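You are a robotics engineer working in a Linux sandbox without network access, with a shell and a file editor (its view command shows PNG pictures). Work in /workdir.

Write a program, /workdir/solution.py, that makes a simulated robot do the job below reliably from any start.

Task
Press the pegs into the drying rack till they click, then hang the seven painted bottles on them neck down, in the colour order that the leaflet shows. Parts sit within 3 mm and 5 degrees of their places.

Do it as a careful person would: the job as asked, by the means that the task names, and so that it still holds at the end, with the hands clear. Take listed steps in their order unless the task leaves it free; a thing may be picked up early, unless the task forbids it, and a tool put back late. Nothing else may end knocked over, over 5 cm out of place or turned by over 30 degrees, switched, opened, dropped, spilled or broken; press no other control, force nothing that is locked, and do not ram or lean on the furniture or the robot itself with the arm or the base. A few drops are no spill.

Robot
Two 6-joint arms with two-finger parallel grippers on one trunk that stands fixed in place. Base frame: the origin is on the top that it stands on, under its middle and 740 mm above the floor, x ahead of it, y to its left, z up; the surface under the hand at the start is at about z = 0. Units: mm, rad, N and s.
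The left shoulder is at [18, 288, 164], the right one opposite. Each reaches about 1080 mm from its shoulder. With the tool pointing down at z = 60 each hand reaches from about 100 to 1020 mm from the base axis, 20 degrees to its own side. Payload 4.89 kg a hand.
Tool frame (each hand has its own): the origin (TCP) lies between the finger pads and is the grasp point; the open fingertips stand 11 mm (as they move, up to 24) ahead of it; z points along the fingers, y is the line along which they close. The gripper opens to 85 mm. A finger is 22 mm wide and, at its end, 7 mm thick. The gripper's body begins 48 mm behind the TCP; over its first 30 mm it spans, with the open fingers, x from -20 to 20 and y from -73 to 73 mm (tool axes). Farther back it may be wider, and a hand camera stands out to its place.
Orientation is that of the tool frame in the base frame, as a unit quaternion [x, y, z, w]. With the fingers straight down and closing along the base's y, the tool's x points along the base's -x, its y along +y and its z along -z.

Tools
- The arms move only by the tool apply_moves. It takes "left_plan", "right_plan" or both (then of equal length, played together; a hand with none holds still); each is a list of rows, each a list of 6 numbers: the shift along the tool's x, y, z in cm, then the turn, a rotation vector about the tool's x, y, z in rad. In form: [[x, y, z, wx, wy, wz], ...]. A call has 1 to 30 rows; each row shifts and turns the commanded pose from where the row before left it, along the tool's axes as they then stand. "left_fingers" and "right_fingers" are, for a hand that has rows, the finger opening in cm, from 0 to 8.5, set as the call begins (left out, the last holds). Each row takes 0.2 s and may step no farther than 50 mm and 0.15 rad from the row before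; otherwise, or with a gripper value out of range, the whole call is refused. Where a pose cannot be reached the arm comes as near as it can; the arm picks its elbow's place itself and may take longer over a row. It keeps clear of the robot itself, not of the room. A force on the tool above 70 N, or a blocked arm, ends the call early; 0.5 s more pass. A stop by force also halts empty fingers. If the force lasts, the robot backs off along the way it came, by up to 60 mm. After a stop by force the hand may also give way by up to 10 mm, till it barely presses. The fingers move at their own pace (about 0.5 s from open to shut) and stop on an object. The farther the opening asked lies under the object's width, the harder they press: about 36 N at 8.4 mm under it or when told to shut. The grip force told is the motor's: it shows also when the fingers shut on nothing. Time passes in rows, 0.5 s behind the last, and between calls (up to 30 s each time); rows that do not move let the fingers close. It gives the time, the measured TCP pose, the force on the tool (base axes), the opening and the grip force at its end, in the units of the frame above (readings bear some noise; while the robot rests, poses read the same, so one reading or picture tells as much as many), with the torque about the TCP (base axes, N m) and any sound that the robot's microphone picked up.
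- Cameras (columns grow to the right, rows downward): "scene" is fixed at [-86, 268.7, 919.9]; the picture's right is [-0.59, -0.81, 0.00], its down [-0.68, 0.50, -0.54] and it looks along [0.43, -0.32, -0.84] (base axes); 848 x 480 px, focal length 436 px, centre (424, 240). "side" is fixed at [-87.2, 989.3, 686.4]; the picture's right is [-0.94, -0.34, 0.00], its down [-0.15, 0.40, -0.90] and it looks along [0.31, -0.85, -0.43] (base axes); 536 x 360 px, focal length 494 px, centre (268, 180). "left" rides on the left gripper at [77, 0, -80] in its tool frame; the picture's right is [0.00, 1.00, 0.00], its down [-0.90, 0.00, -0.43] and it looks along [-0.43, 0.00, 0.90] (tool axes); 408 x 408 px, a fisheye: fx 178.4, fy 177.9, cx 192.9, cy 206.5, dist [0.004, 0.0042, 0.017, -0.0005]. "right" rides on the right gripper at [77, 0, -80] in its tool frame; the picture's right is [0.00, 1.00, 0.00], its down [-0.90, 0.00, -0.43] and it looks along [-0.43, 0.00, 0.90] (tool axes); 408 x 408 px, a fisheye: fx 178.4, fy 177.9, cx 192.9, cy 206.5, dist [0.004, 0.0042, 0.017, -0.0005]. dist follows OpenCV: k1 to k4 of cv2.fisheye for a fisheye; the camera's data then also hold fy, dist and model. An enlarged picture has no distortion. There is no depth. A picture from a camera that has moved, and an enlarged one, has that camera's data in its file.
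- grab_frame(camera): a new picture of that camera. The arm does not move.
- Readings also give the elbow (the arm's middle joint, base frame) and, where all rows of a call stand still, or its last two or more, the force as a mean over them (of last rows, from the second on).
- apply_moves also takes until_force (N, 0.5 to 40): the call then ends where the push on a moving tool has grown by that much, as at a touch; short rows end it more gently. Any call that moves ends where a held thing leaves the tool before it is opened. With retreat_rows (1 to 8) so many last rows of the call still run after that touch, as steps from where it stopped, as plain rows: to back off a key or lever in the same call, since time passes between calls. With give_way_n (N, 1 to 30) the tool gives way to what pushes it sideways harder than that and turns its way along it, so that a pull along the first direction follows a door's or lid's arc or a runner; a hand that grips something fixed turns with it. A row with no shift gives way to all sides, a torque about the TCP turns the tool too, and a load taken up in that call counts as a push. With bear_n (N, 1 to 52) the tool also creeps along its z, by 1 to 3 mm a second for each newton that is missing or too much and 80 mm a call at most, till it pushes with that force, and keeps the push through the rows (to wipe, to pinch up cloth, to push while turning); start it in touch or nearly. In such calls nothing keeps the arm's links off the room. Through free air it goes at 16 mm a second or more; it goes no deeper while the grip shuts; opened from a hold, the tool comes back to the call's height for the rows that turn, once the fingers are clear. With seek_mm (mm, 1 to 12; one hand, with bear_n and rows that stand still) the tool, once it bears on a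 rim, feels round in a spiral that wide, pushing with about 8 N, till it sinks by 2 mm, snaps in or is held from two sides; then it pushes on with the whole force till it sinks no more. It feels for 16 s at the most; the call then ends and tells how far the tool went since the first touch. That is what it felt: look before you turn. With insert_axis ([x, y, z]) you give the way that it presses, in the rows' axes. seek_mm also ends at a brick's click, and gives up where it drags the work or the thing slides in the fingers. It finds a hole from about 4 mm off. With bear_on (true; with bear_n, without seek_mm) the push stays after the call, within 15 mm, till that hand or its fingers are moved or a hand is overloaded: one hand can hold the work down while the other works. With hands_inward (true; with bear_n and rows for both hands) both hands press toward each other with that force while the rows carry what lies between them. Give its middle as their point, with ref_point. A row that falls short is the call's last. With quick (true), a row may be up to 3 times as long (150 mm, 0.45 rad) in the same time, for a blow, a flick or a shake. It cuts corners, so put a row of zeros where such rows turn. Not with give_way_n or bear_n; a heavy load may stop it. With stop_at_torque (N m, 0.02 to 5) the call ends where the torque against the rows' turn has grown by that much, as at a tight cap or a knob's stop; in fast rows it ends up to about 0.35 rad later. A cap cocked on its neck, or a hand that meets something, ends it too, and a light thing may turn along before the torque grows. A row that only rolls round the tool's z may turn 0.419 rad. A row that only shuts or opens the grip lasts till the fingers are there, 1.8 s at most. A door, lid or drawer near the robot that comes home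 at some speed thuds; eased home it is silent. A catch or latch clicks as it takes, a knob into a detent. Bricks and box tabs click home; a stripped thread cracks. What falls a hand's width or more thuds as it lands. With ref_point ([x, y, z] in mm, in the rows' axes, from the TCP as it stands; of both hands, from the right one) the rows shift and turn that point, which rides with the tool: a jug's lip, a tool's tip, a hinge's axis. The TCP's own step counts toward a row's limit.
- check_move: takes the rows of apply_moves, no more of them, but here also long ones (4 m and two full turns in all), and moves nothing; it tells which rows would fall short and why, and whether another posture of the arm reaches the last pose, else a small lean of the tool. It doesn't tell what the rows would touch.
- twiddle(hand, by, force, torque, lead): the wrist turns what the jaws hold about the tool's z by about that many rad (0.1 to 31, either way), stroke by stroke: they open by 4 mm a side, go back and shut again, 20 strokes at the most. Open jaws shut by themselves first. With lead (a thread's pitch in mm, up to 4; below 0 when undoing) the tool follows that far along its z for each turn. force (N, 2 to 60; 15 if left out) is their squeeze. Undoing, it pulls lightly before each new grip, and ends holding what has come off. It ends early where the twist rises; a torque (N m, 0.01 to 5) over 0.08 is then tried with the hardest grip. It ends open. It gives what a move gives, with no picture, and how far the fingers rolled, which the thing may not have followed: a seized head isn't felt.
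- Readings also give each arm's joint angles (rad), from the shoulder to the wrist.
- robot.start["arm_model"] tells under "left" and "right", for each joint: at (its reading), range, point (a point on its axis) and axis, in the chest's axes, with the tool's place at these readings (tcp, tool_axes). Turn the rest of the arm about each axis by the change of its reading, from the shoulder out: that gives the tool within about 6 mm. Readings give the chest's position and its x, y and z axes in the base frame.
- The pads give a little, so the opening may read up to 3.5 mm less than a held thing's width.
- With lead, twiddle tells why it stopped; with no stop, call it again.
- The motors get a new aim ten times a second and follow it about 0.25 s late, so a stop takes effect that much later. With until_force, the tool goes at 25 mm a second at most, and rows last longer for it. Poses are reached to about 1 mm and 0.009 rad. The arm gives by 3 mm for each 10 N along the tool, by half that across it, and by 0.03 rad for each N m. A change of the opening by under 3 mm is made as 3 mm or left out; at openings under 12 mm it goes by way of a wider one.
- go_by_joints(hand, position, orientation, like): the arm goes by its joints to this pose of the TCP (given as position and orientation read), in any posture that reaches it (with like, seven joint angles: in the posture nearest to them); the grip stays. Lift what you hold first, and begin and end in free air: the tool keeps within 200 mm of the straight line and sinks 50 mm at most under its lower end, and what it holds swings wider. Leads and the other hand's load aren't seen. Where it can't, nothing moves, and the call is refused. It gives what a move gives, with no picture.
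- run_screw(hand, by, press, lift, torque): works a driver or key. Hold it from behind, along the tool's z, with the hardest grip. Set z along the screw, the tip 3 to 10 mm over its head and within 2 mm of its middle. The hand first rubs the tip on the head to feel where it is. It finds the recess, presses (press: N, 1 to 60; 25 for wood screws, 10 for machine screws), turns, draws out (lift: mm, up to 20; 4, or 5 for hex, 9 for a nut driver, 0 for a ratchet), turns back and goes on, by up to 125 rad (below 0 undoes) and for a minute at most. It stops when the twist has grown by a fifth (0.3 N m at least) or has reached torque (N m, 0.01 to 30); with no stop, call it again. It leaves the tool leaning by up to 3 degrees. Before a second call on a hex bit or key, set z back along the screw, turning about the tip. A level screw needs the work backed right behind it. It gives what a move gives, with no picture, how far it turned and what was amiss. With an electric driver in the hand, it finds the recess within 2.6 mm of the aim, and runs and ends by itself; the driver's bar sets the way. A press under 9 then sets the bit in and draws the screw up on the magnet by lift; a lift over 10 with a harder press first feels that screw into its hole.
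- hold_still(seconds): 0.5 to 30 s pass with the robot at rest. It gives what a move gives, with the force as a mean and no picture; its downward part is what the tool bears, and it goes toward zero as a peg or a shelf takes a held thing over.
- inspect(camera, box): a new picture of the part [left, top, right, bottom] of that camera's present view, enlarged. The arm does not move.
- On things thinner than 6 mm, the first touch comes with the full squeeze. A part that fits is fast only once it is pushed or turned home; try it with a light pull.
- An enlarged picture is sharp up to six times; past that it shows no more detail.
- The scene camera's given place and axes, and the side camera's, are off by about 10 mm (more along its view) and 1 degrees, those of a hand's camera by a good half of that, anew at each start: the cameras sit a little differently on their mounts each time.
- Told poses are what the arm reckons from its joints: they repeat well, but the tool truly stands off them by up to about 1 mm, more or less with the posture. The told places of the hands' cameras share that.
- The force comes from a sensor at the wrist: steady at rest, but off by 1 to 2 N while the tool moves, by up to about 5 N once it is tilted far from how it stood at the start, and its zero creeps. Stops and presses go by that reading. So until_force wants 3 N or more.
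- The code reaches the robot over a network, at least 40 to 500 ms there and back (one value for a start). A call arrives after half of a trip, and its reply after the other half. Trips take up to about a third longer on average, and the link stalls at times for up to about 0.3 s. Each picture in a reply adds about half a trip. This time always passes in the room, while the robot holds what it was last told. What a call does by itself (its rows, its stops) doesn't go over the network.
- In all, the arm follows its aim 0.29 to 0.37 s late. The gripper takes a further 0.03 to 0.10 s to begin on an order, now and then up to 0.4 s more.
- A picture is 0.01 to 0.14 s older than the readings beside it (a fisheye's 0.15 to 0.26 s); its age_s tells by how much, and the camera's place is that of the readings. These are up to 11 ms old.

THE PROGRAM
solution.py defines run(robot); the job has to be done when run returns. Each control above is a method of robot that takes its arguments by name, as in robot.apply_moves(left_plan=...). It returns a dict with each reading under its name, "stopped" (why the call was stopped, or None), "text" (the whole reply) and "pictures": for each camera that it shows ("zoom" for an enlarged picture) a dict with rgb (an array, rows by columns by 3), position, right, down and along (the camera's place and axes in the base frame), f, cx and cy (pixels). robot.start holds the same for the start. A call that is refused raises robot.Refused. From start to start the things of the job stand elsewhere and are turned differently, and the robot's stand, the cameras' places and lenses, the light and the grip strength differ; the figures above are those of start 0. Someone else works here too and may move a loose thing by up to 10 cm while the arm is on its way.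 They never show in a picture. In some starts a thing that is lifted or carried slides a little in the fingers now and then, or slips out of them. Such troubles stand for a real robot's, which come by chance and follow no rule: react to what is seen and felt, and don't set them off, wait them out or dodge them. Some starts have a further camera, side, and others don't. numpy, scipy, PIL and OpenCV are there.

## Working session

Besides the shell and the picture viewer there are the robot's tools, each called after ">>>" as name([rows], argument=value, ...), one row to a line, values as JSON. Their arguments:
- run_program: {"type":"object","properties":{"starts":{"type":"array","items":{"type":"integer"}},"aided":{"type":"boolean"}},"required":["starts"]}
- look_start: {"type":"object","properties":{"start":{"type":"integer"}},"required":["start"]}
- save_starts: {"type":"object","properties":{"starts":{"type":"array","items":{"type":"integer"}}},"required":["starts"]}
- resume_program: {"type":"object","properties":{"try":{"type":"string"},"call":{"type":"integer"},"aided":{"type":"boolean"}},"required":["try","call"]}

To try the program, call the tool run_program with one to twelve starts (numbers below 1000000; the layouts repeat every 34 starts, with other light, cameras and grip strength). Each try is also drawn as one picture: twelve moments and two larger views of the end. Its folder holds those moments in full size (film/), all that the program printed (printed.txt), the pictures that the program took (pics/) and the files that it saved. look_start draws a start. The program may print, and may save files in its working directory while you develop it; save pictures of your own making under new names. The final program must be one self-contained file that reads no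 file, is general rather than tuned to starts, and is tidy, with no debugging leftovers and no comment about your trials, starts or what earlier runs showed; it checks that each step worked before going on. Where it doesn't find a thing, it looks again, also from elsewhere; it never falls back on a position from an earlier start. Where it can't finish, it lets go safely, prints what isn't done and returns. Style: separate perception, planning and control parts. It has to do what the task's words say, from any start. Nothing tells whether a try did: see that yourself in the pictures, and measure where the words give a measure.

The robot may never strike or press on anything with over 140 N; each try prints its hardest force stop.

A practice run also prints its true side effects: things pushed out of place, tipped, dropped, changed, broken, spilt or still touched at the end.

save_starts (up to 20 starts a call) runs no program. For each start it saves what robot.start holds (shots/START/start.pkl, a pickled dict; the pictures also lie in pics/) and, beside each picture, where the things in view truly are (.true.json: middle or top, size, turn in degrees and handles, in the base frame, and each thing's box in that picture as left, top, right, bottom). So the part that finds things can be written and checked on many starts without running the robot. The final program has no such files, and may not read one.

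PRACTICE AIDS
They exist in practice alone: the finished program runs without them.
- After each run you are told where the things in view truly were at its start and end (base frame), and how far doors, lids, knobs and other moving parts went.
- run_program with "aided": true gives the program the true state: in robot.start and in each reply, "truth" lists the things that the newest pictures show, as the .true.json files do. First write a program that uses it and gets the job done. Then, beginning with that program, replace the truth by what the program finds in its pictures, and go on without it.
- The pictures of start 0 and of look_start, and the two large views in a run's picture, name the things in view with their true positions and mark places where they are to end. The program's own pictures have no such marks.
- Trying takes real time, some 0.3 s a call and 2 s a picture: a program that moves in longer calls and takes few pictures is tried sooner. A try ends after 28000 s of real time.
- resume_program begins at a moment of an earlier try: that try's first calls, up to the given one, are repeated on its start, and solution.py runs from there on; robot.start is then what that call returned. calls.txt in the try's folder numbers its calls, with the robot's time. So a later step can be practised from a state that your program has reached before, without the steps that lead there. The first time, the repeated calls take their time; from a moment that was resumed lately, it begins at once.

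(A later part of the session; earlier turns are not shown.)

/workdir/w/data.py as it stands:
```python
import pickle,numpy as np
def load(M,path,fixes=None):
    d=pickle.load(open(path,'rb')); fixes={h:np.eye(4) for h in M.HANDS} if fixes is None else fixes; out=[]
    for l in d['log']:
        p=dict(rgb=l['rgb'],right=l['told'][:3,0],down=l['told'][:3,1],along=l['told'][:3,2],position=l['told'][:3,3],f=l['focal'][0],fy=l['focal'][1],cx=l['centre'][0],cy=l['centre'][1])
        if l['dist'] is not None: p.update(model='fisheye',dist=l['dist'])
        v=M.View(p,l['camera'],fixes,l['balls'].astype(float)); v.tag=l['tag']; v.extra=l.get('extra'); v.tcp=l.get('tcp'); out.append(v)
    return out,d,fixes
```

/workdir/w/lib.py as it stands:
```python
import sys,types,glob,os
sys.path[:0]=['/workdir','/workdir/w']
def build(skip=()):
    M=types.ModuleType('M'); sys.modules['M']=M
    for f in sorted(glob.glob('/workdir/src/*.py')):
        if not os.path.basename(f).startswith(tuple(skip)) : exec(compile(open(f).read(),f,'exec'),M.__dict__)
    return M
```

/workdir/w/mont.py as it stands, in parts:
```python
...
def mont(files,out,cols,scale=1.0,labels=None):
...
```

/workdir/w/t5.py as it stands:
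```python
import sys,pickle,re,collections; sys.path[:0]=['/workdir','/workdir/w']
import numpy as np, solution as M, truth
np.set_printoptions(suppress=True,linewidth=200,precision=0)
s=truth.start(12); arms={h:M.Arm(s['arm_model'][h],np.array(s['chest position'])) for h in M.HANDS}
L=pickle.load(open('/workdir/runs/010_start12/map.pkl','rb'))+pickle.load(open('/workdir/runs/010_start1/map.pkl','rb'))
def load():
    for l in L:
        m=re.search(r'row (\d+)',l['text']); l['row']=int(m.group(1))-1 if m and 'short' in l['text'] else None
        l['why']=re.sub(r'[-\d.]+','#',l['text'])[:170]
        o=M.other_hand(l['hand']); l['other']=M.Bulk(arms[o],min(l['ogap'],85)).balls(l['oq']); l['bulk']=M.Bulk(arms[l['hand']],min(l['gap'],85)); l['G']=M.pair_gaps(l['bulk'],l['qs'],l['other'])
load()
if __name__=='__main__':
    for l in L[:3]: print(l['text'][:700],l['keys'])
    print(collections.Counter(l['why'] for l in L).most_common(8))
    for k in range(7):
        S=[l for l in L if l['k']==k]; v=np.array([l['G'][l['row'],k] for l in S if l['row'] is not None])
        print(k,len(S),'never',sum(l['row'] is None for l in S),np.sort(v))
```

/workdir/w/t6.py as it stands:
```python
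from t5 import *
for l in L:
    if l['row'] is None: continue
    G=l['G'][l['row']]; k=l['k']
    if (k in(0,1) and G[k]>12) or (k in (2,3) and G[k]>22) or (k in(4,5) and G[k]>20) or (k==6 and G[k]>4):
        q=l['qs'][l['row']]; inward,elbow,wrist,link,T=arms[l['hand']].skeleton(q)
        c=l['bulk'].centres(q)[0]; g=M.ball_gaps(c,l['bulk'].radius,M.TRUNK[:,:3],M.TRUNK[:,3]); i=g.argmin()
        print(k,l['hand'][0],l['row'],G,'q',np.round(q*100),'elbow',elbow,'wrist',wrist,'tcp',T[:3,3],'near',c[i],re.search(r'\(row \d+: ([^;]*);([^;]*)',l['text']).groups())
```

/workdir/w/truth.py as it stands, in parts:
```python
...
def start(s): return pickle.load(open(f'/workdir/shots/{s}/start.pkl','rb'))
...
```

View /workdir/w/a.png

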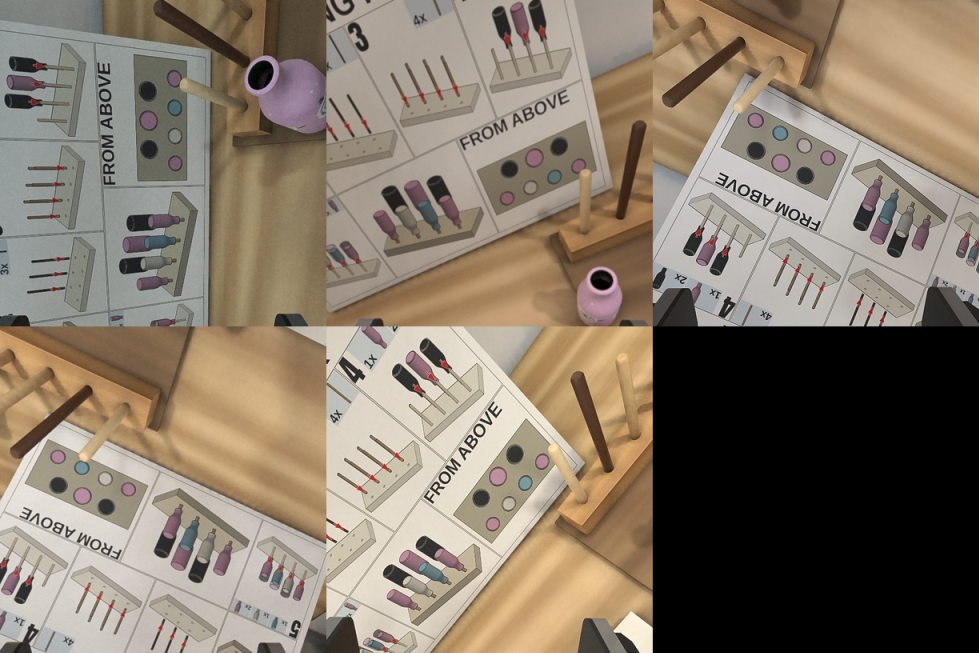

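```bash
cd /workdir/w && python3 t5.py 2>&1 | tail -30; python3 t6.py | cut -c1-260 | head -70
```

```text
right hand would fall short: row 26, 27, 28, 29, 30 (row 26: the arm would meet the robot's body; short by 4.0 mm and 0.052 rad; no clear posture reaches the last pose from here; it does with the tool turned by [0.14, -0.157, -0.157] rad about the base axes) ['stopped', 'text', 'right hand would fall short', 'pictures']
right hand would fall short: row 21, 22, 23, 24, 25, 26, 27, 28, 29, 30 (row 21: the arm would meet the robot's body; short by 5.0 mm and 0.017 rad; no clear posture reaches the last pose from here) ['stopped', 'text', 'right hand would fall short', 'pictures']
right hand would fall short: row 20, 21, 22, 23, 24, 25, 26, 27, 28, 29, 30 (row 20: the arm would meet the robot's body; short by 4.0 mm and 0.017 rad; no clear posture reaches the last pose from here; it does with the tool turned by [-0.419, 0.087, 0.297] rad about the base axes) ['stopped', 'text', 'right hand would fall short', 'pictures']
[('every row is in reach', 216), ('left hand would fall short: row #, #, # (row #: the arm would meet the other arm; short by # mm and # rad; no clear posture reaches the last pose from here; it does with ', 22), ('left hand would fall short: row #, #, #, # (row #: the arm would meet the other arm; short by # mm and # rad; no clear posture reaches the last pose from here; it does wi', 21), ("right hand would fall short: row #, #, #, # (row #: the arm would meet the robot's body; short by # mm and # rad; no clear posture reaches the last pose from here; it doe", 18), ("left hand would fall short: row #, #, #, #, #, # (row #: the arm would meet the robot's body; short by # mm and # rad; no clear posture reaches the last pose from here; i", 17), ('right hand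 would fall short: row #, # (row #: the arm would meet the other arm; short by # mm and # rad; no clear posture reaches the last pose from here; it does with th', 17), ('right hand would fall short: row #, #, # (row #: the arm would meet the other arm; short by # mm and # rad; no clear posture reaches the last pose from here; it does with', 17), ("left hand would fall short: row #, # (row #: the arm would meet the robot's body; short by # mm and # rad; no clear posture reaches the last pose from here; it does with ", 16)]
0 100 never 29 [-18. -16. -14. -13. -13. -13. -13. -13. -12. -12. -12. -11. -11. -11. -10. -10. -10. -10.  -8.  -8.  -8.  -8.  -7.  -7.  -7.  -7.  -6.  -6.  -6.  -5.  -5.  -5.  -5.  -5.  -5.  -3.  -2.  -2.  -2.
  -2.  -1.   0.   1.   1.   1.   1.   2.   3.   3.   5.  14.  15.  37.  37.  45.  45.  46.  48.  53.  61.  61.  61.  62.  62.  62.  62.  63.  63.  65.  66. 137.]
1 100 never 21 [-21. -16. -16. -16. -15. -15. -14. -14. -14. -14. -14. -14. -14. -13. -13. -13. -12. -12. -11. -11. -11. -10. -10. -10.  -9.  -9.  -9.  -9.  -8.  -8.  -8.  -8.  -7.  -7.  -7.  -7.  -7.  -7.  -6.
  -5.  -5.  -5.  -5.  -5.  -3.  -3.  -3.  -2.  -2.  -2.  -1.  -1.  -1.  -0.   0.   1.   2.   2.   2.   3.   5.   5.   6.   6.   8.   8.   9.   9.  10.  11.  14.  15.  15.  20.  20.  22.  43.  67.
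 134.]
2 100 never 2 [-9. -7. -6. -6. -6. -6. -5. -5. -5. -4. -4. -3. -2. -2. -1. -1. -0.  1.  2.  2.  3.  3.  4.  4.  4.  4.  5.  5.  6.  6.  6.  8. 10. 10. 10. 11. 11. 11. 12. 13. 14. 14. 14. 14. 14. 14. 15. 15. 15.
 15. 15. 15. 15. 15. 16. 16. 16. 16. 16. 16. 16. 16. 16. 16. 17. 17. 17. 17. 17. 18. 18. 18. 18. 18. 18. 18. 18. 19. 19. 19. 19. 19. 19. 19. 19. 19. 19. 19. 20. 20. 20. 20. 22. 22. 24. 26. 26. 28.]
3 100 never 38 [-12. -11. -11. -11. -10. -10.  -9.  -9.  -9.  -9.  -9.  -9.  -9.  -9.  -8.  -8.  -8.  -8.  -8.  -8.  -8.  -7.  -7.  -7.  -6.  -6.  -6.  -6.  -6.  -6.  -6.  -6.  -5.  -5.  -5.  -5.  -5.  -5.  -5.
  -5.  -5.  -4.  -4.  -4.  -4.  -4.  -4.  -3.  -3.  -3.  -3.  -2.  -2.  -2.  -1.  -1.  -0.   5.   5.   6.   7.  26.]
4 6 never 0 [13. 20. 22. 25. 62. 96.]
5 100 never 1 [-17. -16. -15. -15. -15. -14. -14. -14. -14. -13. -13. -13. -13. -13. -13. -12. -12. -12. -12. -12. -11. -11. -11. -11. -11. -11. -11. -11. -10. -10. -10. -10. -10. -10. -10.  -9.  -9.  -9.  -9.
  -9.  -9.  -9.  -9.  -8.  -8.  -8.  -8.  -8.  -8.  -8.  -7.  -7.  -7.  -7.  -7.  -7.  -7.  -7.  -7.  -7.  -7.  -6.  -6.  -6.  -6.  -6.  -6.  -6.  -6.  -5.  -5.  -5.  -4.  -4.  -4.  -3.  -3.  -3.
  -3.  -2.  -1.   3.   3.   5.   8.   8.   9.  11.  11.  13.  14.  14.  18.  21.  23.  23.  25.  25.  34.]
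6 200 never 125 [-24. -17. -16. -13. -13. -12. -12. -12. -12. -12. -12. -12. -12. -12. -12. -12. -11. -11. -11. -11. -10. -10. -10. -10. -10. -10.  -9.  -9.  -9.  -9.  -9.  -9.  -8.  -8.  -8.  -8.  -8.  -8.  -8.
  -8.  -8.  -7.  -7.  -7.  -7.  -7.  -7.  -7.  -7.  -7.  -7.  -7.  -7.  -7.  -7.  -6.  -6.  -6.  -5.  -5.  -4.  -4.  -4.  -3.  -3.  -3.  -2.  -1.  -1.  -0.   0.   1.   1.   5.  13.]
3 r 10 [210. 315.  -3.  26. 385. 506. 721.] q [ -5.  21. 219.  34. 175. -64.] elbow [ 147. -425.  580.] wrist [ 412. -439.  292.] tcp [ 160. -333.  315.] near [  44. -236.  139.] ("the arm would meet the robot's body", ' short by 5.0 mm and 0.052 rad')
0 r 20 [ 15.  52. 266.  76. 113.  -1. 273.] q [138.  15. 188. 323. 209. 131.] elbow [  72. -357.  584.] wrist [141. -12. 410.] tcp [171. 219. 427.] near [  8.   6. 390.] ('the arm would meet the other arm', ' short by 4.0 mm and 0.017 rad')
2 r 17 [209. 355.  26.  51. 343. 582. 807.] q [-39. -20. 251. 148. 203. -27.] elbow [ -18. -388.  581.] wrist [ 249. -498.  315.] tcp [ 173. -437.   95.] near [ 106. -241.  139.] ("the arm would meet the robot's body", ' short by 5.0 mm and 0.017 rad')
1 r 20 [179.  14. 262. 108. 323. 177. 472.] q [128. -13. 100. 114.  79.  -5.] elbow [  44. -475.  585.] wrist [ 128. -188.  839.] tcp [-123.   35.  701.] near [-148.   34.  705.] ("the arm would meet the robot's body", ' short by 5.0 mm and 0.017 rad')
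0 r 4 [137. 111. 261. 105.  98.   5. 301.] q [113.  22. 176. 199. 116.  34.] elbow [ 100. -337.  579.] wrist [254. -11. 425.] tcp [ 90. 182. 205.] near [ 69. 102. 308.] ('the arm would meet the other arm', ' short by 7.0 mm and 0.0 rad')
0 r 21 [ 14.  69.  53.  -7. 190. 262. 541.] q [113.  51. 224. -58. 172. -52.] elbow [ 148. -233.  535.] wrist [213. -96. 173.] tcp [ 101. -104.  427.] near [101. -19. 169.] ("the arm would meet the robot's body", ' short by 4.0 mm and 0.017 rad')
0 r 5 [ 62. 108. 261.  92.  72.  10. 354.] q [126.  27. 184. 224. 127. -78.] elbow [  94. -312.  574.] wrist [195.   9. 372.] tcp [ 39. 193. 156.] near [ 61.  28. 369.] ('the arm would meet the other arm', ' short by 48.0 mm and 0.14 rad')
2 l 11 [220. 213.  28.  54. 345. 328. 572.] q [ 66. -61. 222.  63. 212. 112.] elbow [-133.  571.  511.] wrist [175. 329. 497.] tcp [ 80. 394. 298.] near [-25. 254. 165.] ("the arm would meet the robot's body", ' short by 4.0 mm and 0.017 rad')
1 l 16 [168.  22. 264. 118. 288. 147. 436.] q [123. -31. 151. 219.  68. -97.] elbow [ 17. 543. 568.] wrist [138. 199. 712.] tcp [-106.  -80.  713.] near [-121.  -16.  708.] ("the arm would meet the robot's body", ' short by 7.0 mm and 0.017 rad')
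1 l 19 [176.  15. 183. 108. 334. 132. 471.] q [114. -62. 228. 289.  99.  26.] elbow [-42. 644. 510.] wrist [120. 289. 475.] tcp [-30. -26. 502.] near [-75.  16. 528.] ("the arm would meet the robot's body", ' short by 5.0 mm and 0.017 rad')
2 l 13 [223. 219.  24.  59. 343. 344. 567.] q [ 60. -49. 223.  65. 202. 206.] elbow [-105.  533.  539.] wrist [214. 314. 472.] tcp [ 76. 374. 283.] near [-22. 254. 139.] ("the arm would meet the robot's body", ' short by 7.0 mm and 0.052 rad')
0 l 5 [ 63.  83. 241. 107. 128.  14. 386.] q [ 122.   14.  200.  248.  127. -135.] elbow [ 81. 363. 585.] wrist [196.  53. 374.] tcp [  62. -179.  189.] near [ 63.  26. 367.] ('the arm would meet the other arm', ' short by 57.0 mm and 0.209 rad')
0 l 5 [ 62.  86. 251. 104.  92.  14. 381.] q [122.  30. 192. 236.  99. -77.] elbow [102. 303. 571.] wrist [209.  10. 333.] tcp [   0. -201.  147.] near [ 75. -15. 330.] ('the arm would meet the other arm', ' short by 79.0 mm and 0.209 rad')
0 l 5 [ 66. 139. 261.  52.  54.   6. 339.] q [131.  21. 172. 191. 224.  15.] elbow [ 83. 333. 579.] wrist [176. -22. 441.] tcp [ 216. -110.  249.] near [ 41. -35. 442.] ('the arm would meet the other arm', ' short by 54.0 mm and 0.122 rad')
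0 l 11 [ 45. 121. 250.  92. 120.   3. 377.] q [117.  51. 200. 337. 187. 120.] elbow [141. 230. 535.] wrist [232.  17. 219.] tcp [ 268. -230.  145.] near [103. -23. 203.] ('the arm would meet the other arm', ' short by 6.0 mm and 0.017 rad')
5 r 17 [206. 213.  79. 102. 213.  25. 158.] q [  6.  59. 211.  15.  98. 216.] elbow [ 295. -405.  518.] wrist [ 463. -394.  164.] tcp [ 251. -139.  275.] near [  48. -237.  128.] ('the arm would meet the other arm', ' short by 4.0 mm and 0.07 rad')
6 r 23 [204. 409. 210.  97. 209.  -6.   5.] q [ 24. -25. 217. 289. 173.  72.] elbow [ -43. -445.  576.] wrist [ 315. -358.  441.] tcp [ 539. -206.  387.] near [  42. -236.  139.] ('the arm would meet the other arm', ' short by 4.0 mm and 0.017 rad')
5 l 18 [188. 485. 260. 105.  77.  23.  -1.] q [ 71.  61. 105. 327. 139. 140.] elbow [244. 261. 513.] wrist [540.   7. 476.] tcp [ 603. -280.  585.] near [ 62. 236. 338.] ('the arm would meet the other arm', ' short by 8.0 mm and 0.017 rad')
5 l 14 [197. 176. 259. 123. 215.  34. 196.] q [ 112.    4.  122.  154.   97. -191.] elbow [ 68. 403. 589.] wrist [230.  66. 707.] tcp [  51. -186.  542.] near [  53. -121.  553.] ('the arm would meet the other arm', ' short by 4.0 mm and 0.017 rad')
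4 l 4 [175. 204.  91.  27.  96.  40.   5.] q [ 90.  32. 124.   2. 177. 127.] elbow [144. 314. 567.] wrist [387.   7. 568.] tcp [175. 137. 462.] near [ 24. 219. 567.] ('the arm would meet the other arm', ' short by 25.0 mm and 0.157 rad')
4 l 17 [134. 141. 226. 118.  20.  72. 341.] q [138.  43.  97. 363. 125. 107.] elbow [ 94. 245. 550.] wrist [ 168. -134.  616.] tcp [ -16. -294.  835.] near [-56. 216. 550.] ('the arm would meet the other arm', ' short by 3.0 mm and 0.0 rad')
4 l 16 [121. 166. 246.  81.  25.  37. 291.] q [135.  47. 103. 341. 151. -72.] elbow [101. 232. 543.] wrist [ 185. -150.  571.] tcp [  81. -373.  744.] near [-48. 199. 543.] ('the arm would meet the other arm', ' short by 4.0 mm and 0.0 rad')
2 r 12 [162. 191.  26. 108. 390. 384. 639.] q [ -6. -60. 225.  76. 119.  47.] elbow [-179. -406.  515.] wrist [ 211. -429.  482.] tcp [ 111. -199.  264.] near [-171. -254.  515.] ("the arm would meet the robot's body", ' short by 4.0 mm and 0.017 rad')
1 r 21 [105.  15. 260. 107. 118.  42. 359.] q [132.  -8. 152. 142.  78. -20.] elbow [  52. -453.  588.] wrist [148. -77. 640.] tcp [-125.   94.  468.] near [-63.  -6. 529.] ("the arm would meet the robot's body", ' short by 5.0 mm and 0.017 rad')
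1 r 4 [175. 134. 264. 104. 215.   8. 320.] q [105. -26. 172. 221. 105.  15.] elbow [   5. -516.  575.] wrist [ 198. -178.  621.] tcp [ 85. 136. 536.] near [ 58.   8. 548.] ('the arm would meet the other arm', ' short by 41.0 mm and 0.105 rad')
1 r 5 [115.  67. 212. 124. 243.  27. 375.] q [ 114.  -27.  218.  321.  103. -183.] elbow [  13. -521.  574.] wrist [ 168. -187.  441.] tcp [ 29. 127. 480.] near [ -0.  26. 498.] ('the arm would meet the other arm', ' short by 62.0 mm and 0.314 rad')
1 r 11 [124.  43. 263.  55.  51.  15. 409.] q [123.  44. 168. 104. 211.  -1.] elbow [ 121. -249.  548.] wrist [232.  66. 342.] tcp [176. -60. 156.] near [109. -12. 160.] ('the arm would meet the other arm', ' short by 4.0 mm and 0.017 rad')
0 r 5 [ 61. -11. 114. 124. 197. 240. 599.] q [113.  20. 213.  32.  81.  76.] elbow [  96. -343.  580.] wrist [216. -87. 309.] tcp [-142. -141.  294.] near [-61. -37. 300.] ("the arm would meet the robot's body", ' short by 24.0 mm and 0.157 rad')
0 r 11 [ 46. 120. 257.  61.  99.  21. 364.] q [128.  21. 191. 264. 187. -35.] elbow [  86. -335.  580.] wrist [183. -15. 375.] tcp [180. 196. 223.] near [ 49.   6. 364.] ('the arm would meet the other arm', ' short by 4.0 mm and 0.0 rad')
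0 r 8 [ 53. 106. 261.  43.  74.  26. 363.] q [135.   5. 175. 194. 200. -79.] elbow [  65. -400.  589.] wrist [149. -28. 499.] tcp [145. 106. 295.] near [ 13. -19. 496.] ('the arm would meet the other arm', ' short by 6.0 mm and 0.017 rad')
0 r 5 [ 62.  82. 239. 122. 126.  13. 390.] q [ 121.   18.  200.  248.  114. -184.] elbow [  87. -349.  582.] wrist [201. -49. 357.] tcp [ 37. 184. 176.] near [ 68. -21. 351.] ('the arm would meet the other arm', ' short by 102.0 mm and 0.436 rad')
0 r 5 [ 61.  94. 259.  83.  69.  19. 352.] q [ 133.   16.  172.  161.  198. -174.] elbow [  76. -353.  583.] wrist [165.  10. 464.] tcp [137.  53. 223.] near [ 30.  21. 470.] ('the arm would meet the other arm', ' short by 44.0 mm and 0.297 rad')
0 r 5 [ 63.  94. 236. 110. 130.  -1. 404.] q [118.  25. 203. 264. 146. 108.] elbow [  99. -324.  576.] wrist [212. -49. 321.] tcp [132. 177. 131.] near [ 80. -17. 314.] ('the arm would meet the other arm', ' short by 44.0 mm and 0.052 rad')
0 r 13 [ 37.  55. 265.  53. 134.  39. 278.] q [138.  -4. 188. 289. 230. 155.] elbow [  57. -436.  589.] wrist [128. -65. 484.] tcp [194. 132. 480.] near [ -5. -51. 465.] ('the arm would meet the other arm', ' short by 6.0 mm and 0.017 rad')
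1 l 18 [149.  20. 262. 112. 323. 169. 484.] q [140. -19. 111. 110. 125. 129.] elbow [ 46. 499. 581.] wrist [100. 193. 820.] tcp [-83.  18. 613.] near [-98.  -3. 600.] ("the arm would meet the robot's body", ' short by 4.0 mm and 0.0 rad')
1 l 17 [113.  20. 261. 103.  48.  34. 300.] q [127.  14. 156. 118. 103. -79.] elbow [ 78. 362. 585.] wrist [194.  -8. 532.] tcp [-58. -68. 302.] near [-60. -60. 350.] ('the arm would meet the other arm', ' short by 9.0 mm and 0.017 rad')
0 l 10 [ 48.  86. 269.  22.  78.  11. 242.] q [140.   4. 160. 252. 247. 245.] elbow [ 63. 401. 589.] wrist [129.  16. 560.] tcp [ 214. -152.  540.] near [ -5.   7. 543.] ('the arm would meet the other arm', ' short by 5.0 mm and 0.017 rad')
0 l 5 [ 61.  62. 261. 120.  66.  24. 335.] q [ 132.   10.  174.  195.  116. -164.] elbow [ 71. 378. 587.] wrist [164.  12. 481.] tcp [ -30. -164.  271.] near [ 28.   1. 479.] ('the arm would meet the other arm', ' short by 21.0 mm and 0.087 rad')
0 l 5 [ 62.  81. 232.  99. 136.  23. 405.] q [118.  21. 205. 257. 115. 204.] elbow [ 93. 339. 580.] wrist [207.  58. 332.] tcp [  53. -181.  152.] near [ 75.  27. 325.] ('the arm would meet the other arm', ' short by 19.0 mm and 0.035 rad')
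0 l 5 [ 65. 110. 248.  94. 126.   0. 376.] q [123.  11. 196. 258. 122. 215.] elbow [ 76. 374. 586.] wrist [192.  51. 397.] tcp [  55. -209.  247.] near [ 60.  24. 386.] ('the arm would meet the other arm', ' short by 77.0 mm and 0.175 rad')
0 l 10 [ 45. 102. 219.  86. 163.   6. 419.] q [119.  23. 214. 304. 149. 204.] elbow [ 96. 328. 577.] wrist [196.  76. 294.] tcp [ 136. -192.  165.] near [ 65.  43. 281.] ('the arm would meet the other arm', ' short by 7.0 mm and 0.017 rad')
0 l 13 [ 37. 110. 264.  66.  87.  13. 363.] q [134.  16. 183. 245. 190.   0.] elbow [ 76. 353. 583.] wrist [158.   5. 423.] tcp [ 148. -193.  261.] near [ 23.  -7. 413.] ('the arm would meet the other arm', ' short by 5.0 mm and 0.0 rad')
5 r 18 [206. 253. 139.  98. 209.  21. 184.] q [  9.  59. 181.  43. 103. -50.] elbow [ 296. -399.  517.] wrist [ 559. -375.  227.] tcp [ 307. -138.  217.] near [  43. -238.  128.] ('the arm would meet the other arm', ' short by 5.0 mm and 0.035 rad')
5 r 17 [206. 719. 275.  26. 211.  25. 231.] q [  8.  58. 126. 281. 217. -97.] elbow [ 294. -401.  519.] wrist [ 670. -371.  411.] tcp [ 890. -356.  380.] near [  45. -238.  128.] ('the arm would meet the other arm', ' short by 5.0 mm and 0.017 rad')
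6 r 21 [204. 368. 203. 109. 223.  -2.  13.] q [ 23. -15. 219. 257. 107. 168.] elbow [  -3. -435.  584.] wrist [ 339. -355.  409.] tcp [472. -68. 278.] near [  19. -242.  128.] ('the arm would meet the other arm', ' short by 3.0 mm and 0.0 rad')
5 l 13 [210. 184. 261. 121. 144.  23. 153.] q [105.  15. 128. 119.  55. -94.] elbow [ 92. 364. 584.] wrist [286.  28. 638.] tcp [  26. -200.  491.] near [  30. -169.  527.] ('the arm would meet the other arm', ' short by 6.0 mm and 0.017 rad')
4 l 5 [ 99.  46.  41.  26.  62.  13. 172.] q [124.  55. 141. -33. 144. -71.] elbow [133. 209. 526.] wrist [ 251. -134.  377.] tcp [ 15.  45. 459.] near [ 19. -12. 368.] ('the arm would meet the other arm', ' short by 102.0 mm and 0.454 rad')
4 l 18 [119.  78.  47.   1.  22.  34. 203.] q [ 136.   48.  113.  -33.  184. -178.] elbow [101. 230. 542.] wrist [ 184. -153.  528.] tcp [ 61.  80. 518.] near [ 15. -14. 496.] ('the arm would meet the other arm', ' short by 3.0 mm and 0.017 rad')
```

```bash
cd /workdir && cat > w/t7.py <<'E'
from lib import *
import data,cv2,numpy as np,mont,collections
M=build()
V,d,fx=data.load(M,f'/workdir/runs/009_start22/log.pkl')
print(collections.Counter(v.tag for v in V))
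L=[v for v in V if v.tag in('wide','tile')]
mont.mont([v.rgb[...,::-1] for v in L[:20]],'/workdir/w/a.png',5,0.9)
L=[v for v in V if v.tag in('confirm','load')]
print([(i,v.tag[0],v.camera[0],round(v.focal[0])) for i,v in enumerate(L)])
mont.mont([v.rgb[...,::-1] for v in [L[i] for i in (0,1,2,3,12,13,14,15)]+L[28:40]],'/workdir/w/b.png',5,0.9)
E
cd w && python3 t7.py; grep -i -v "^ *{" ../runs/009_start8/printed.txt | tail -20 | cut -c1-400
```

```text
Counter({'load': 56, 'tile': 16, 'confirm': 14, 'cal': 8, 'wide': 4, 'end': 2})
[(0, 'c', 'r', 874), (1, 'l', 'r', 408), (2, 'l', 'r', 408), (3, 'l', 'r', 408), (4, 'c', 'r', 854), (5, 'l', 'r', 408), (6, 'l', 'r', 408), (7, 'l', 'r', 408), (8, 'c', 'r', 865), (9, 'l', 'r', 408), (10, 'l', 'r', 408), (11, 'l', 'r', 408), (12, 'c', 'r', 909), (13, 'l', 'r', 423), (14, 'l', 'r', 423), (15, 'l', 'r', 423), (16, 'c', 'r', 911), (17, 'l', 'r', 423), (18, 'l', 'r', 423), (19, 'l', 'r', 423), (20, 'c', 'r', 910), (21, 'l', 'r', 423), (22, 'l', 'r', 423), (23, 'l', 'r', 423), (24, 'c', 'r', 922), (25, 'l', 'r', 423), (26, 'l', 'r', 423), (27, 'l', 'r', 423), (28, 'c', 'r', 693), (29, 'l', 'r', 362), (30, 'l', 'r', 362), (31, 'l', 'l', 658), (32, 'l', 'l', 317), (33, 'l', 'l', 317), (34, 'c', 'r', 701), (35, 'l', 'r', 362), (36, 'l', 'r', 362), (37, 'l', 'l', 665), (38, 'l', 'l', 317), (39, 'l', 'l', 317), (40, 'c', 'r', 701), (41, 'l', 'r', 362), (42, 'l', 'r', 362), (43, 'l', 'l', 651), (44, 'l', 'l', 317), (45, 'l', 'l', 317), (46, 'c', 'l', 805), (47, 'l', 'l', 427), (48, 'l', 'l', 427), (49, 'l', 'r', 734), (50, 'l', 'r', 354), (51, 'l', 'r', 354), (52, 'c', 'l', 804), (53, 'l', 'l', 427), (54, 'l', 'l', 427), (55, 'l', 'r', 734), (56, 'l', 'r', 354), (57, 'l', 'r', 354), (58, 'c', 'r', 409), (59, 'l', 'r', 235), (60, 'l', 'r',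 235), (61, 'l', 'l', 734), (62, 'l', 'l', 358), (63, 'l', 'l', 358), (64, 'c', 'r', 408), (65, 'l', 'r', 235), (66, 'l', 'r', 235), (67, 'l', 'l', 734), (68, 'l', 'l', 358), (69, 'l', 'l', 358)]
on.py", line 1002, in check
    raise Trouble(stopped)
<run_path>.Trouble: stopped in row 5 (left hand): the arm was blocked (forearm on something outside); the commanded pose is now the measured one
```

View /workdir/w/a.png

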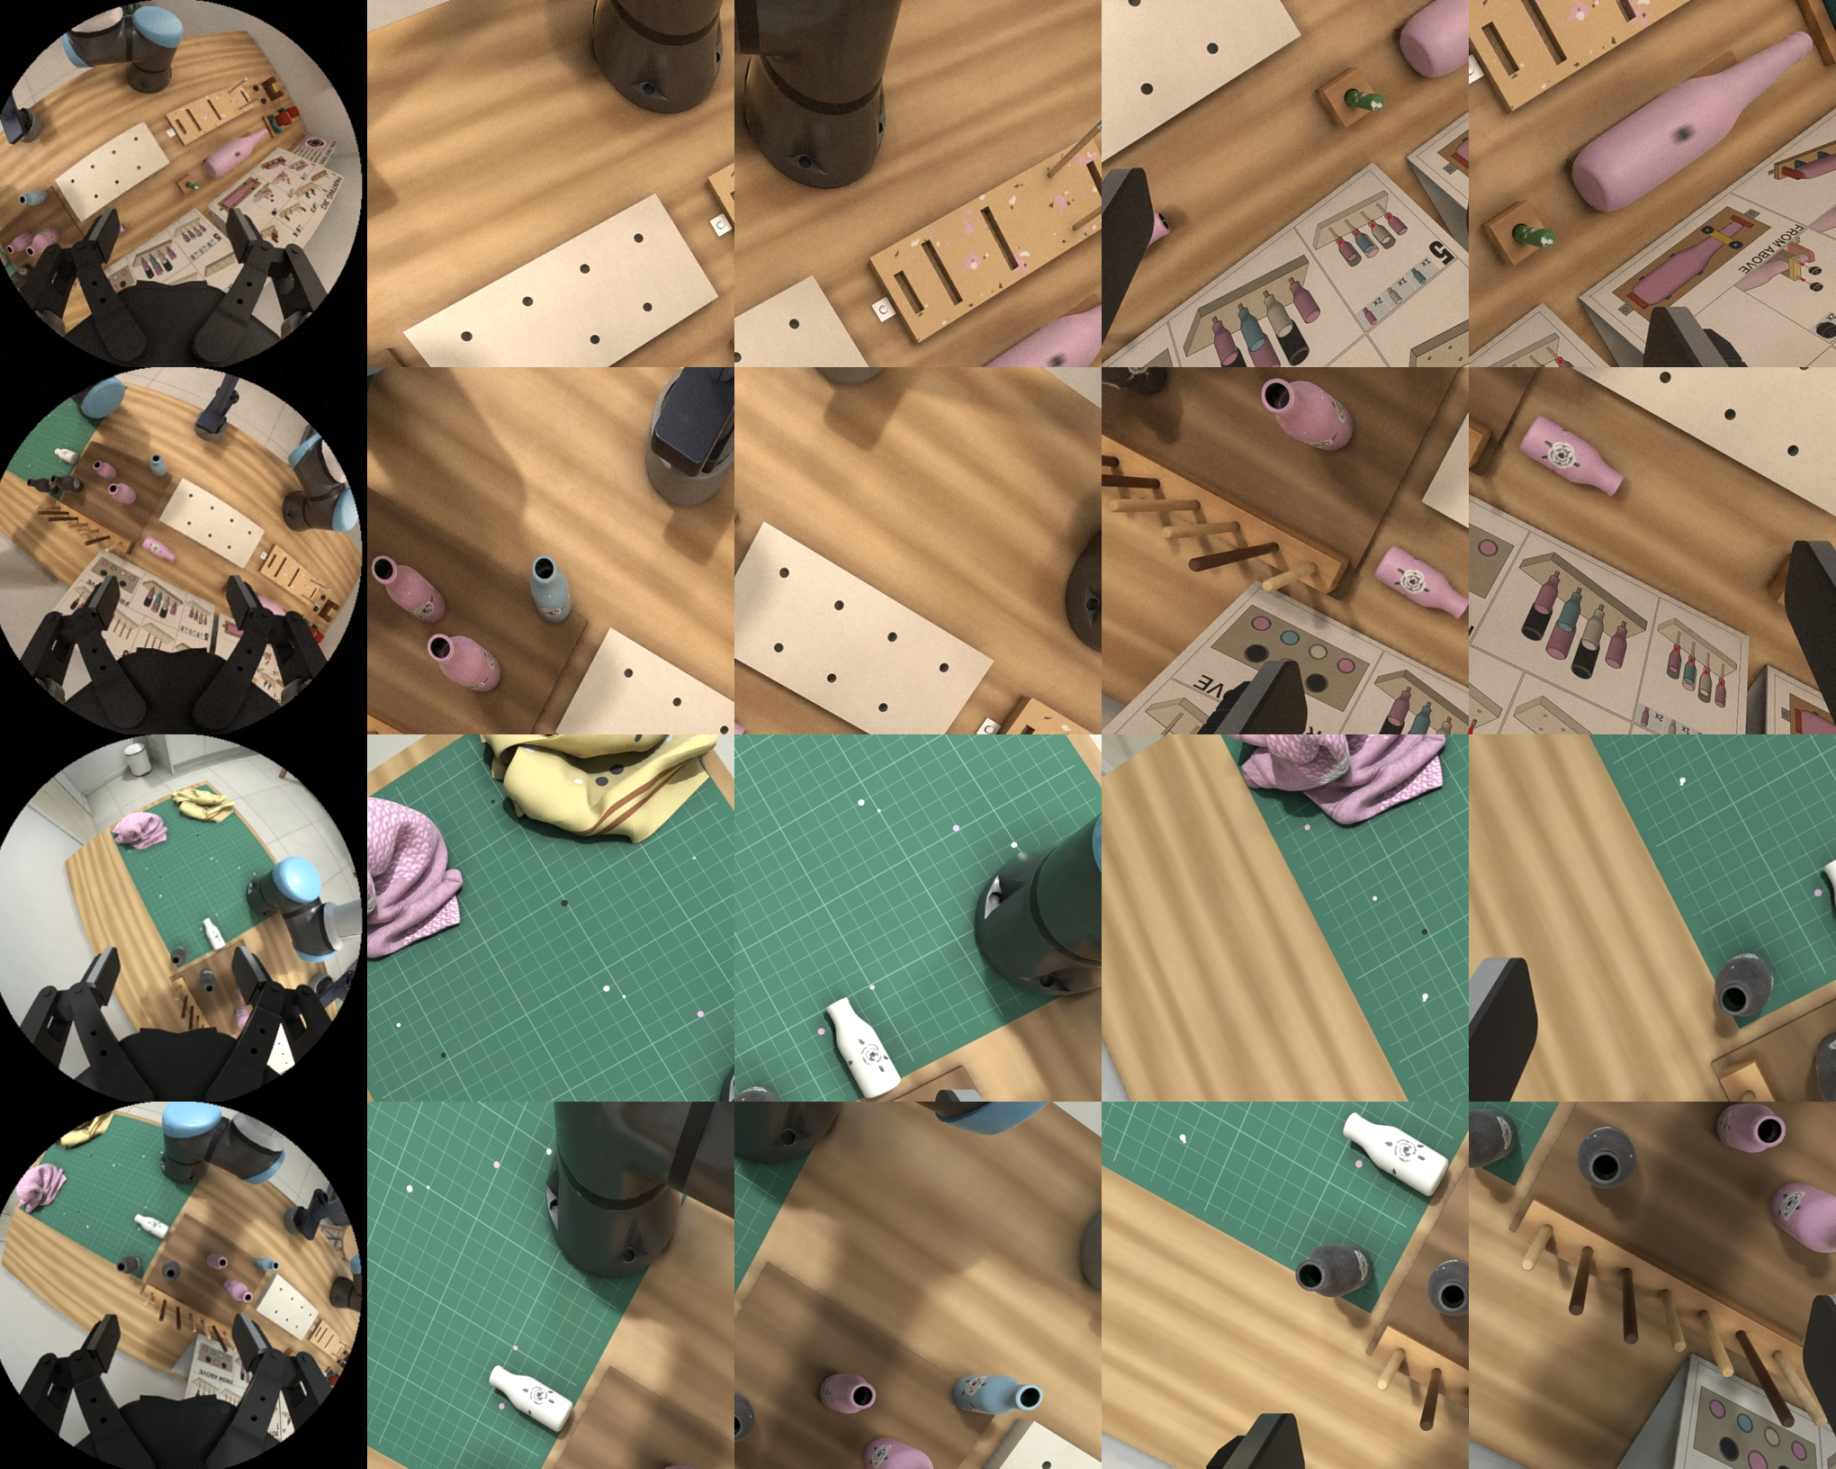

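View /workdir/w/b.png

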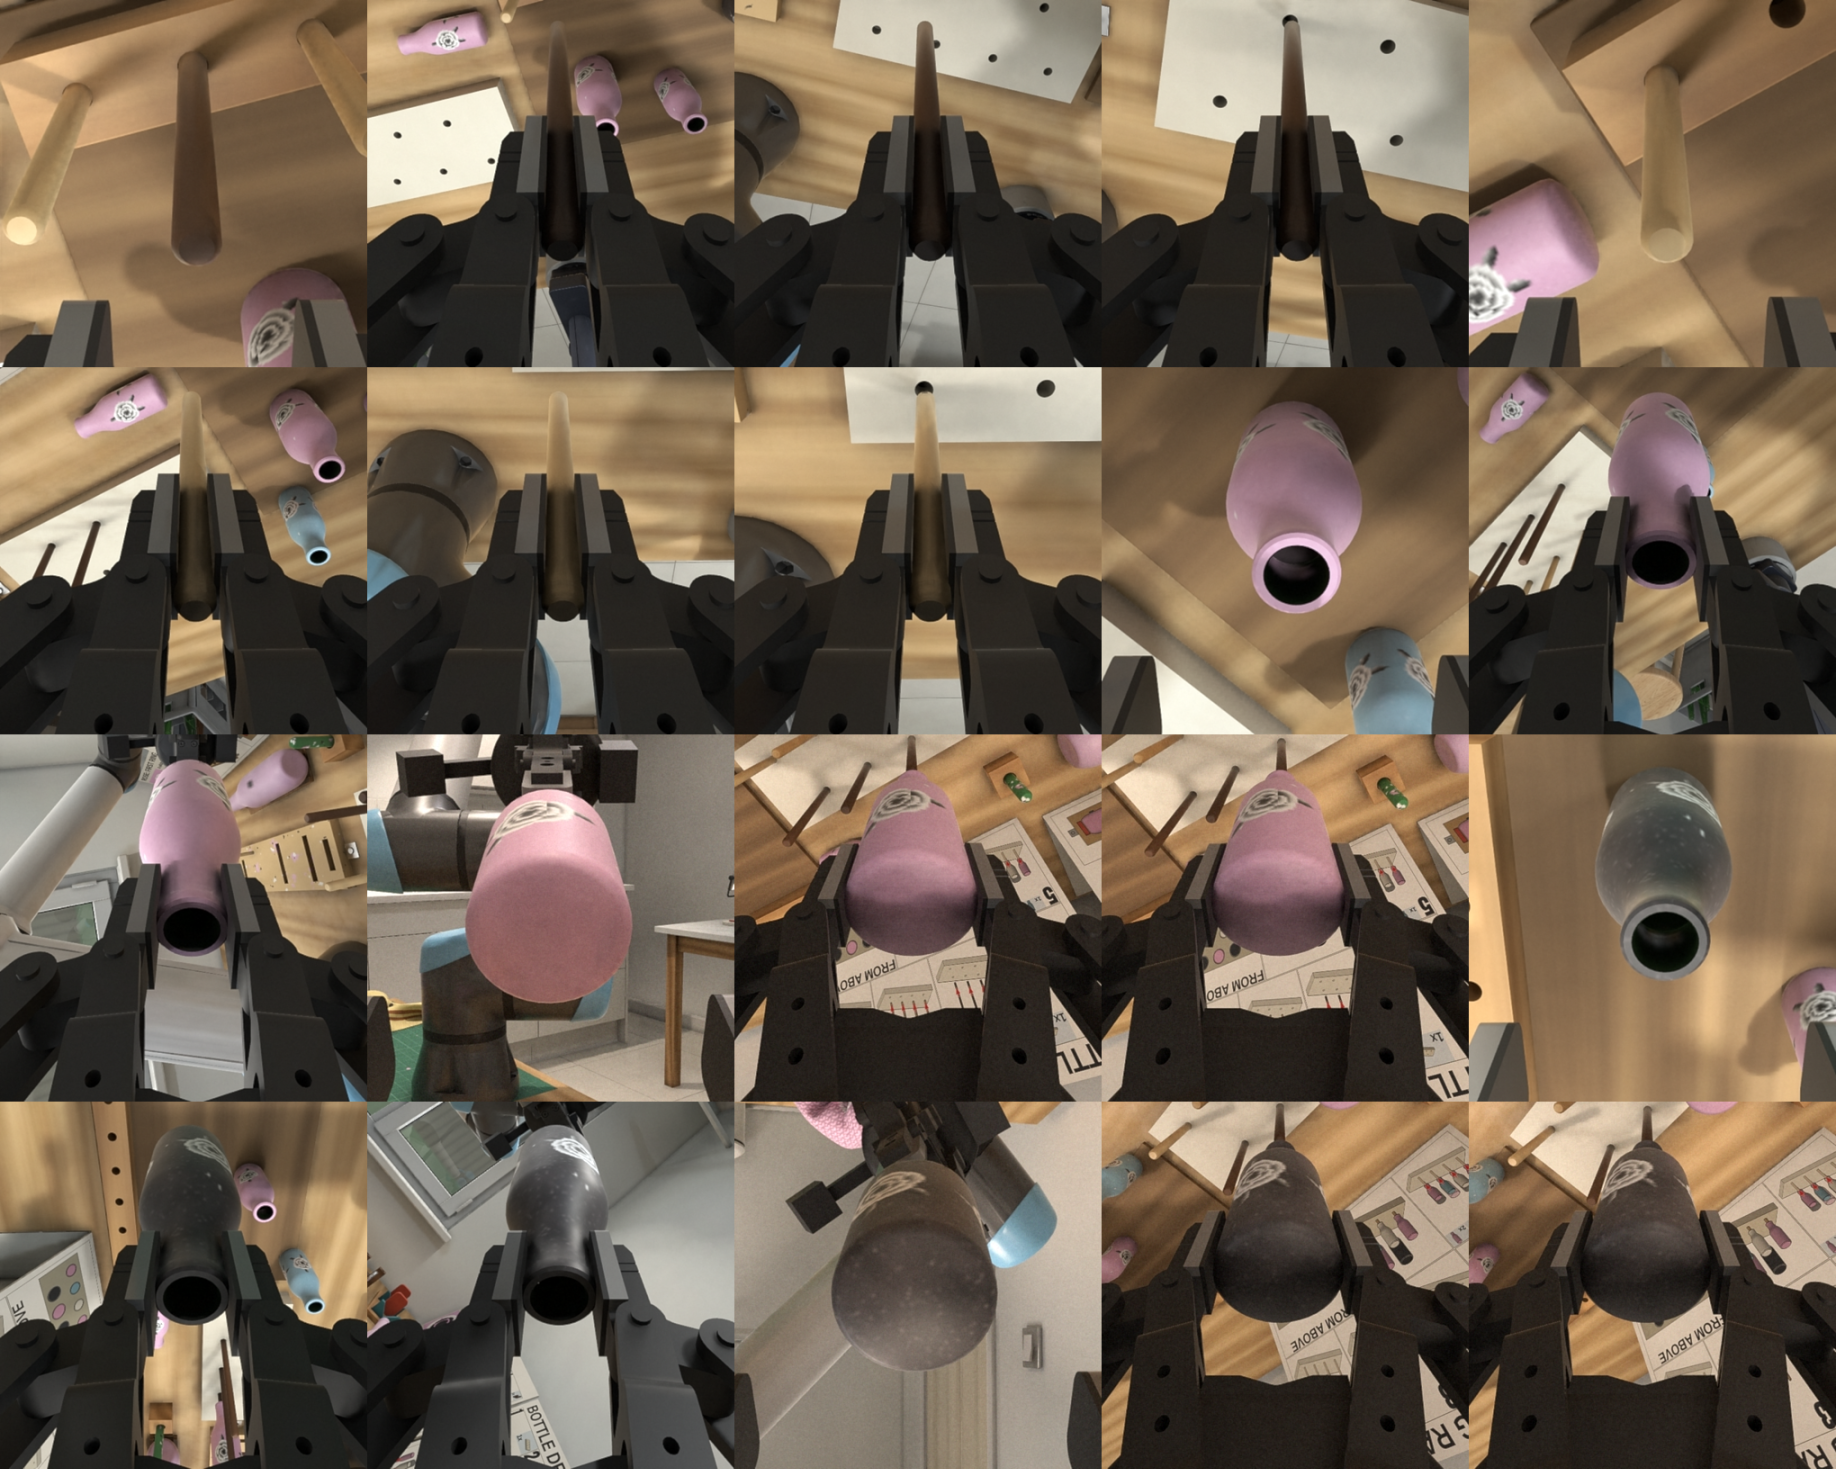

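```bash
cd /workdir && ls runs | tail -3 && cat runs/009_start8/out.txt | tail -32 | cut -c1-200; head -c 1500 runs/009_start8/calls.txt; python3 - <<'E'
import pickle
s=pickle.load(open('/workdir/shots/12/start.pkl','rb'))
for k,p in s['pictures'].items(): print(k,{a:(b if a!='rgb' else b.shape) for a,b in p.items()})
E
```

```text
009_start8
010_start1
010_start12
  bottle short 1.5 True
403 1 cordial bottle [ 406. -173.   74.] right 121 [ 0.  0. -1.] 53 > left [0. 0. 1.]
  load right 418 off [-0.8 -0.2  0.2] tilt 0 1 gap 23.2 F [-0.6 -0.5 -1.3]
  load right 431 off [-0.5  0.1 -0.4] tilt 120 120 gap 23.2 F [-1.8 -5.5 -1.8]
  load left 446 off [ 0.8 -0.2  0.4] tilt 179 180 gap 47.1 F [-0.5 -1.6 -0.9]
  load left 449 off [0.5 0.4 0.7] tilt 179 180 gap 47.1 F [-0.6 -0.9 -0.1]
  bottle short 1.7 True
461 2 cordial bottle [ 381. -354.   65.] right 121 [ 0.  0. -1.] 53 > left [0. 0. 1.]
  load right 477 off [ 0.7 -0.6  0.4] tilt 0 0 gap 23.6 F [-0.6 -1.3 -2.3]
  load right 489 off [ 0.  -0.6  0.6] tilt 120 120 gap 23.6 F [-1.9 -5.2 -1.9]
  load left 504 off [-0.8 -0.5 -0.9] tilt 179 180 gap 48.0 F [-0.5 -1.2  0.3]
  load left 506 off [-0.3 -0.9 -1. ] tilt 179 180 gap 48.0 F [-1.4 -1.3  0.2]
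  bottle short 0.3 True
518 3 mini bottle [ 300. -259.   59.] left 91 [ 0.  0. -1.] 53 > right [0. 0. 1.]
  load left 539 off [ 0.7 -0.5 -0.2] tilt 0 0 gap 22.9 F [-1.  -0.9 -1.7]
  load left 553 off [1.  0.  0.1] tilt 138 138 gap 22.9 F [-3.2  2.  -2.4]
Traceback (most recent call last):
  File "solution.py", line 1312, in run
    try: run_(robot)
         ~~~~^^^^^^^
  File "solution.py", line 1333, in run_
    if e.pick.hand!=e.mount.hand: H.pass_on(e.pick.hand,e.mount.grip,e.mount.raised)
                                  ~~~~~~~~~^^^^^^^^^^^^^^^^^^^^^^^^^^^^^^^^^^^^^^^^^
  File "solution.py", line 1161, in pass_on
    self.let_go(giver, 10)
    ~~~~~~~~~~~^^^^^^^^^^^
  File "solution.py", line 1127, in let_go
    self.mover.check(rig.slide(hand, backed_off(rig.aim[hand], BACK_OFF), 160))
    ~~~~~~~~~~~~~~~~^^^^^^^^^^^^^^^^^^^^^^^^^^^^^^^^^^^^^^^^^^^^^^^^^^^^^^^^^^^
  File "solution.py", line 1002, in check
    raise Trouble(stopped)
<run_path>.Trouble: stopped in row 5 (left hand): the arm was blocked (forearm on something outside); the commanded pose is now the measured one
1 2.8 s apply_moves
2 2.9 s grab_frame
3 3.2 s inspect
4 3.4 s inspect
5 3.6 s inspect
6 3.9 s inspect
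7 4.1 s grab_frame
8 7.6 s apply_moves
9 7.8 s grab_frame
10 8.0 s inspect
11 8.3 s inspect
12 8.5 s inspect
13 8.8 s inspect
14 9.0 s grab_frame
15 12.5 s apply_moves
16 12.7 s grab_frame
17 12.9 s inspect
18 13.1 s inspect
19 13.4 s inspect
20 13.6 s inspect
21 13.9 s grab_frame
22 17.4 s apply_moves
23 17.5 s grab_frame
24 17.8 s inspect
25 18.0 s inspect
26 18.2 s inspect
27 18.5 s inspect
28 18.7 s grab_frame
29 21.2 s apply_moves
30 21.4 s inspect
31 25.2 s apply_moves
32 25.4 s inspect
33 29.7 s apply_moves
34 29.8 s inspect
35 34.1 s apply_moves
36 34.3 s inspect
37 38.6 s apply_moves
38 38.7 s inspect
39 41.4 s apply_moves
40 45.6 s apply_moves
41 45.8 s inspect
42 48.5 s apply_moves
43 52.6 s apply_moves
44 57.0 s apply_moves
45 57.2 s inspect
46 62.3 s apply_moves
47 62.5 s inspect
48 67.3 s apply_moves
49 67.4 s inspect
50 67.7 s grab_frame
51 69.1 s apply_moves
52 72.9 s apply_moves
53 74.5 s apply_moves
54 77.5 s apply_moves
55 77.6 s inspect
56 77.9 s grab_frame
57 81.8 s apply_moves
58 82.1 s inspect
59 82.4 s grab_frame
60 85.4 s apply_moves
61 85.6 s inspect
62 85.8 s grab_frame
63 86.9 s apply_moves
64 90.6 s apply_moves
65 92.2 s apply_moves
66 94.3 s apply_moves
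67 95.9 s apply_moves
68 97.5 s apply_moves
69 99.9 s apply_moves
70 101.9 s apply_moves
71 106.9 s apply_moves
72 107.1 s inspect
73 107.3 s grab_frame
74 108.8 s apply_moves
75 112.5 s apply_moscene {'position': array([ 296.9,  992. , 1023.7]), 'right': array([-0.9996,  0.0273,  0.    ]), 'down': array([ 0.0192,  0.7029, -0.711 ]), 'along': array([-0.0194, -0.7107, -0.7032]), 'f': 659.4, 'cx': 424.0, 'cy': 240.0, 'age_s': 0.048, 'rgb': (480, 848, 3)}
right {'position': array([ 448.3, -195. ,  427.3]), 'right': array([6.0e-04, 1.0e+00, 2.2e-03]), 'down': array([ 0.9035, -0.0015,  0.4287]), 'along': array([ 0.4287,  0.0017, -0.9035]), 'f': 178.4, 'cx': 192.9, 'cy': 206.5, 'fy': 177.9, 'dist': array([ 0.004 ,  0.0042,  0.017 , -0.0005]), 'model': 'fisheye', 'age_s': 0.21, 'rgb': (408, 408, 3)}
left {'position': array([462.3, 157.5, 444.2]), 'right': array([-0.    ,  1.    ,  0.0017]), 'down': array([ 9.031e-01, -6.000e-04,  4.294e-01]), 'along': array([ 0.4294,  0.0016, -0.9031]), 'f': 178.4, 'cx': 192.9, 'cy': 206.5, 'fy': 177.9, 'dist': array([ 0.004 ,  0.0042,  0.017 , -0.0005]), 'model': 'fisheye', 'age_s': 0.216, 'rgb': (408, 408, 3)}
side {'position': array([ 62. , 909.1, 377.3]), 'right': array([-0.9419, -0.336 ,  0.    ]), 'down': array([-0.0847,  0.2374, -0.9677]), 'along': array([ 0.3251, -0.9115, -0.252 ]), 'f': 494.5, 'cx': 268.0, 'cy': 180.0, 'age_s': 0.051, 'rgb': (360, 536, 3)}
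```

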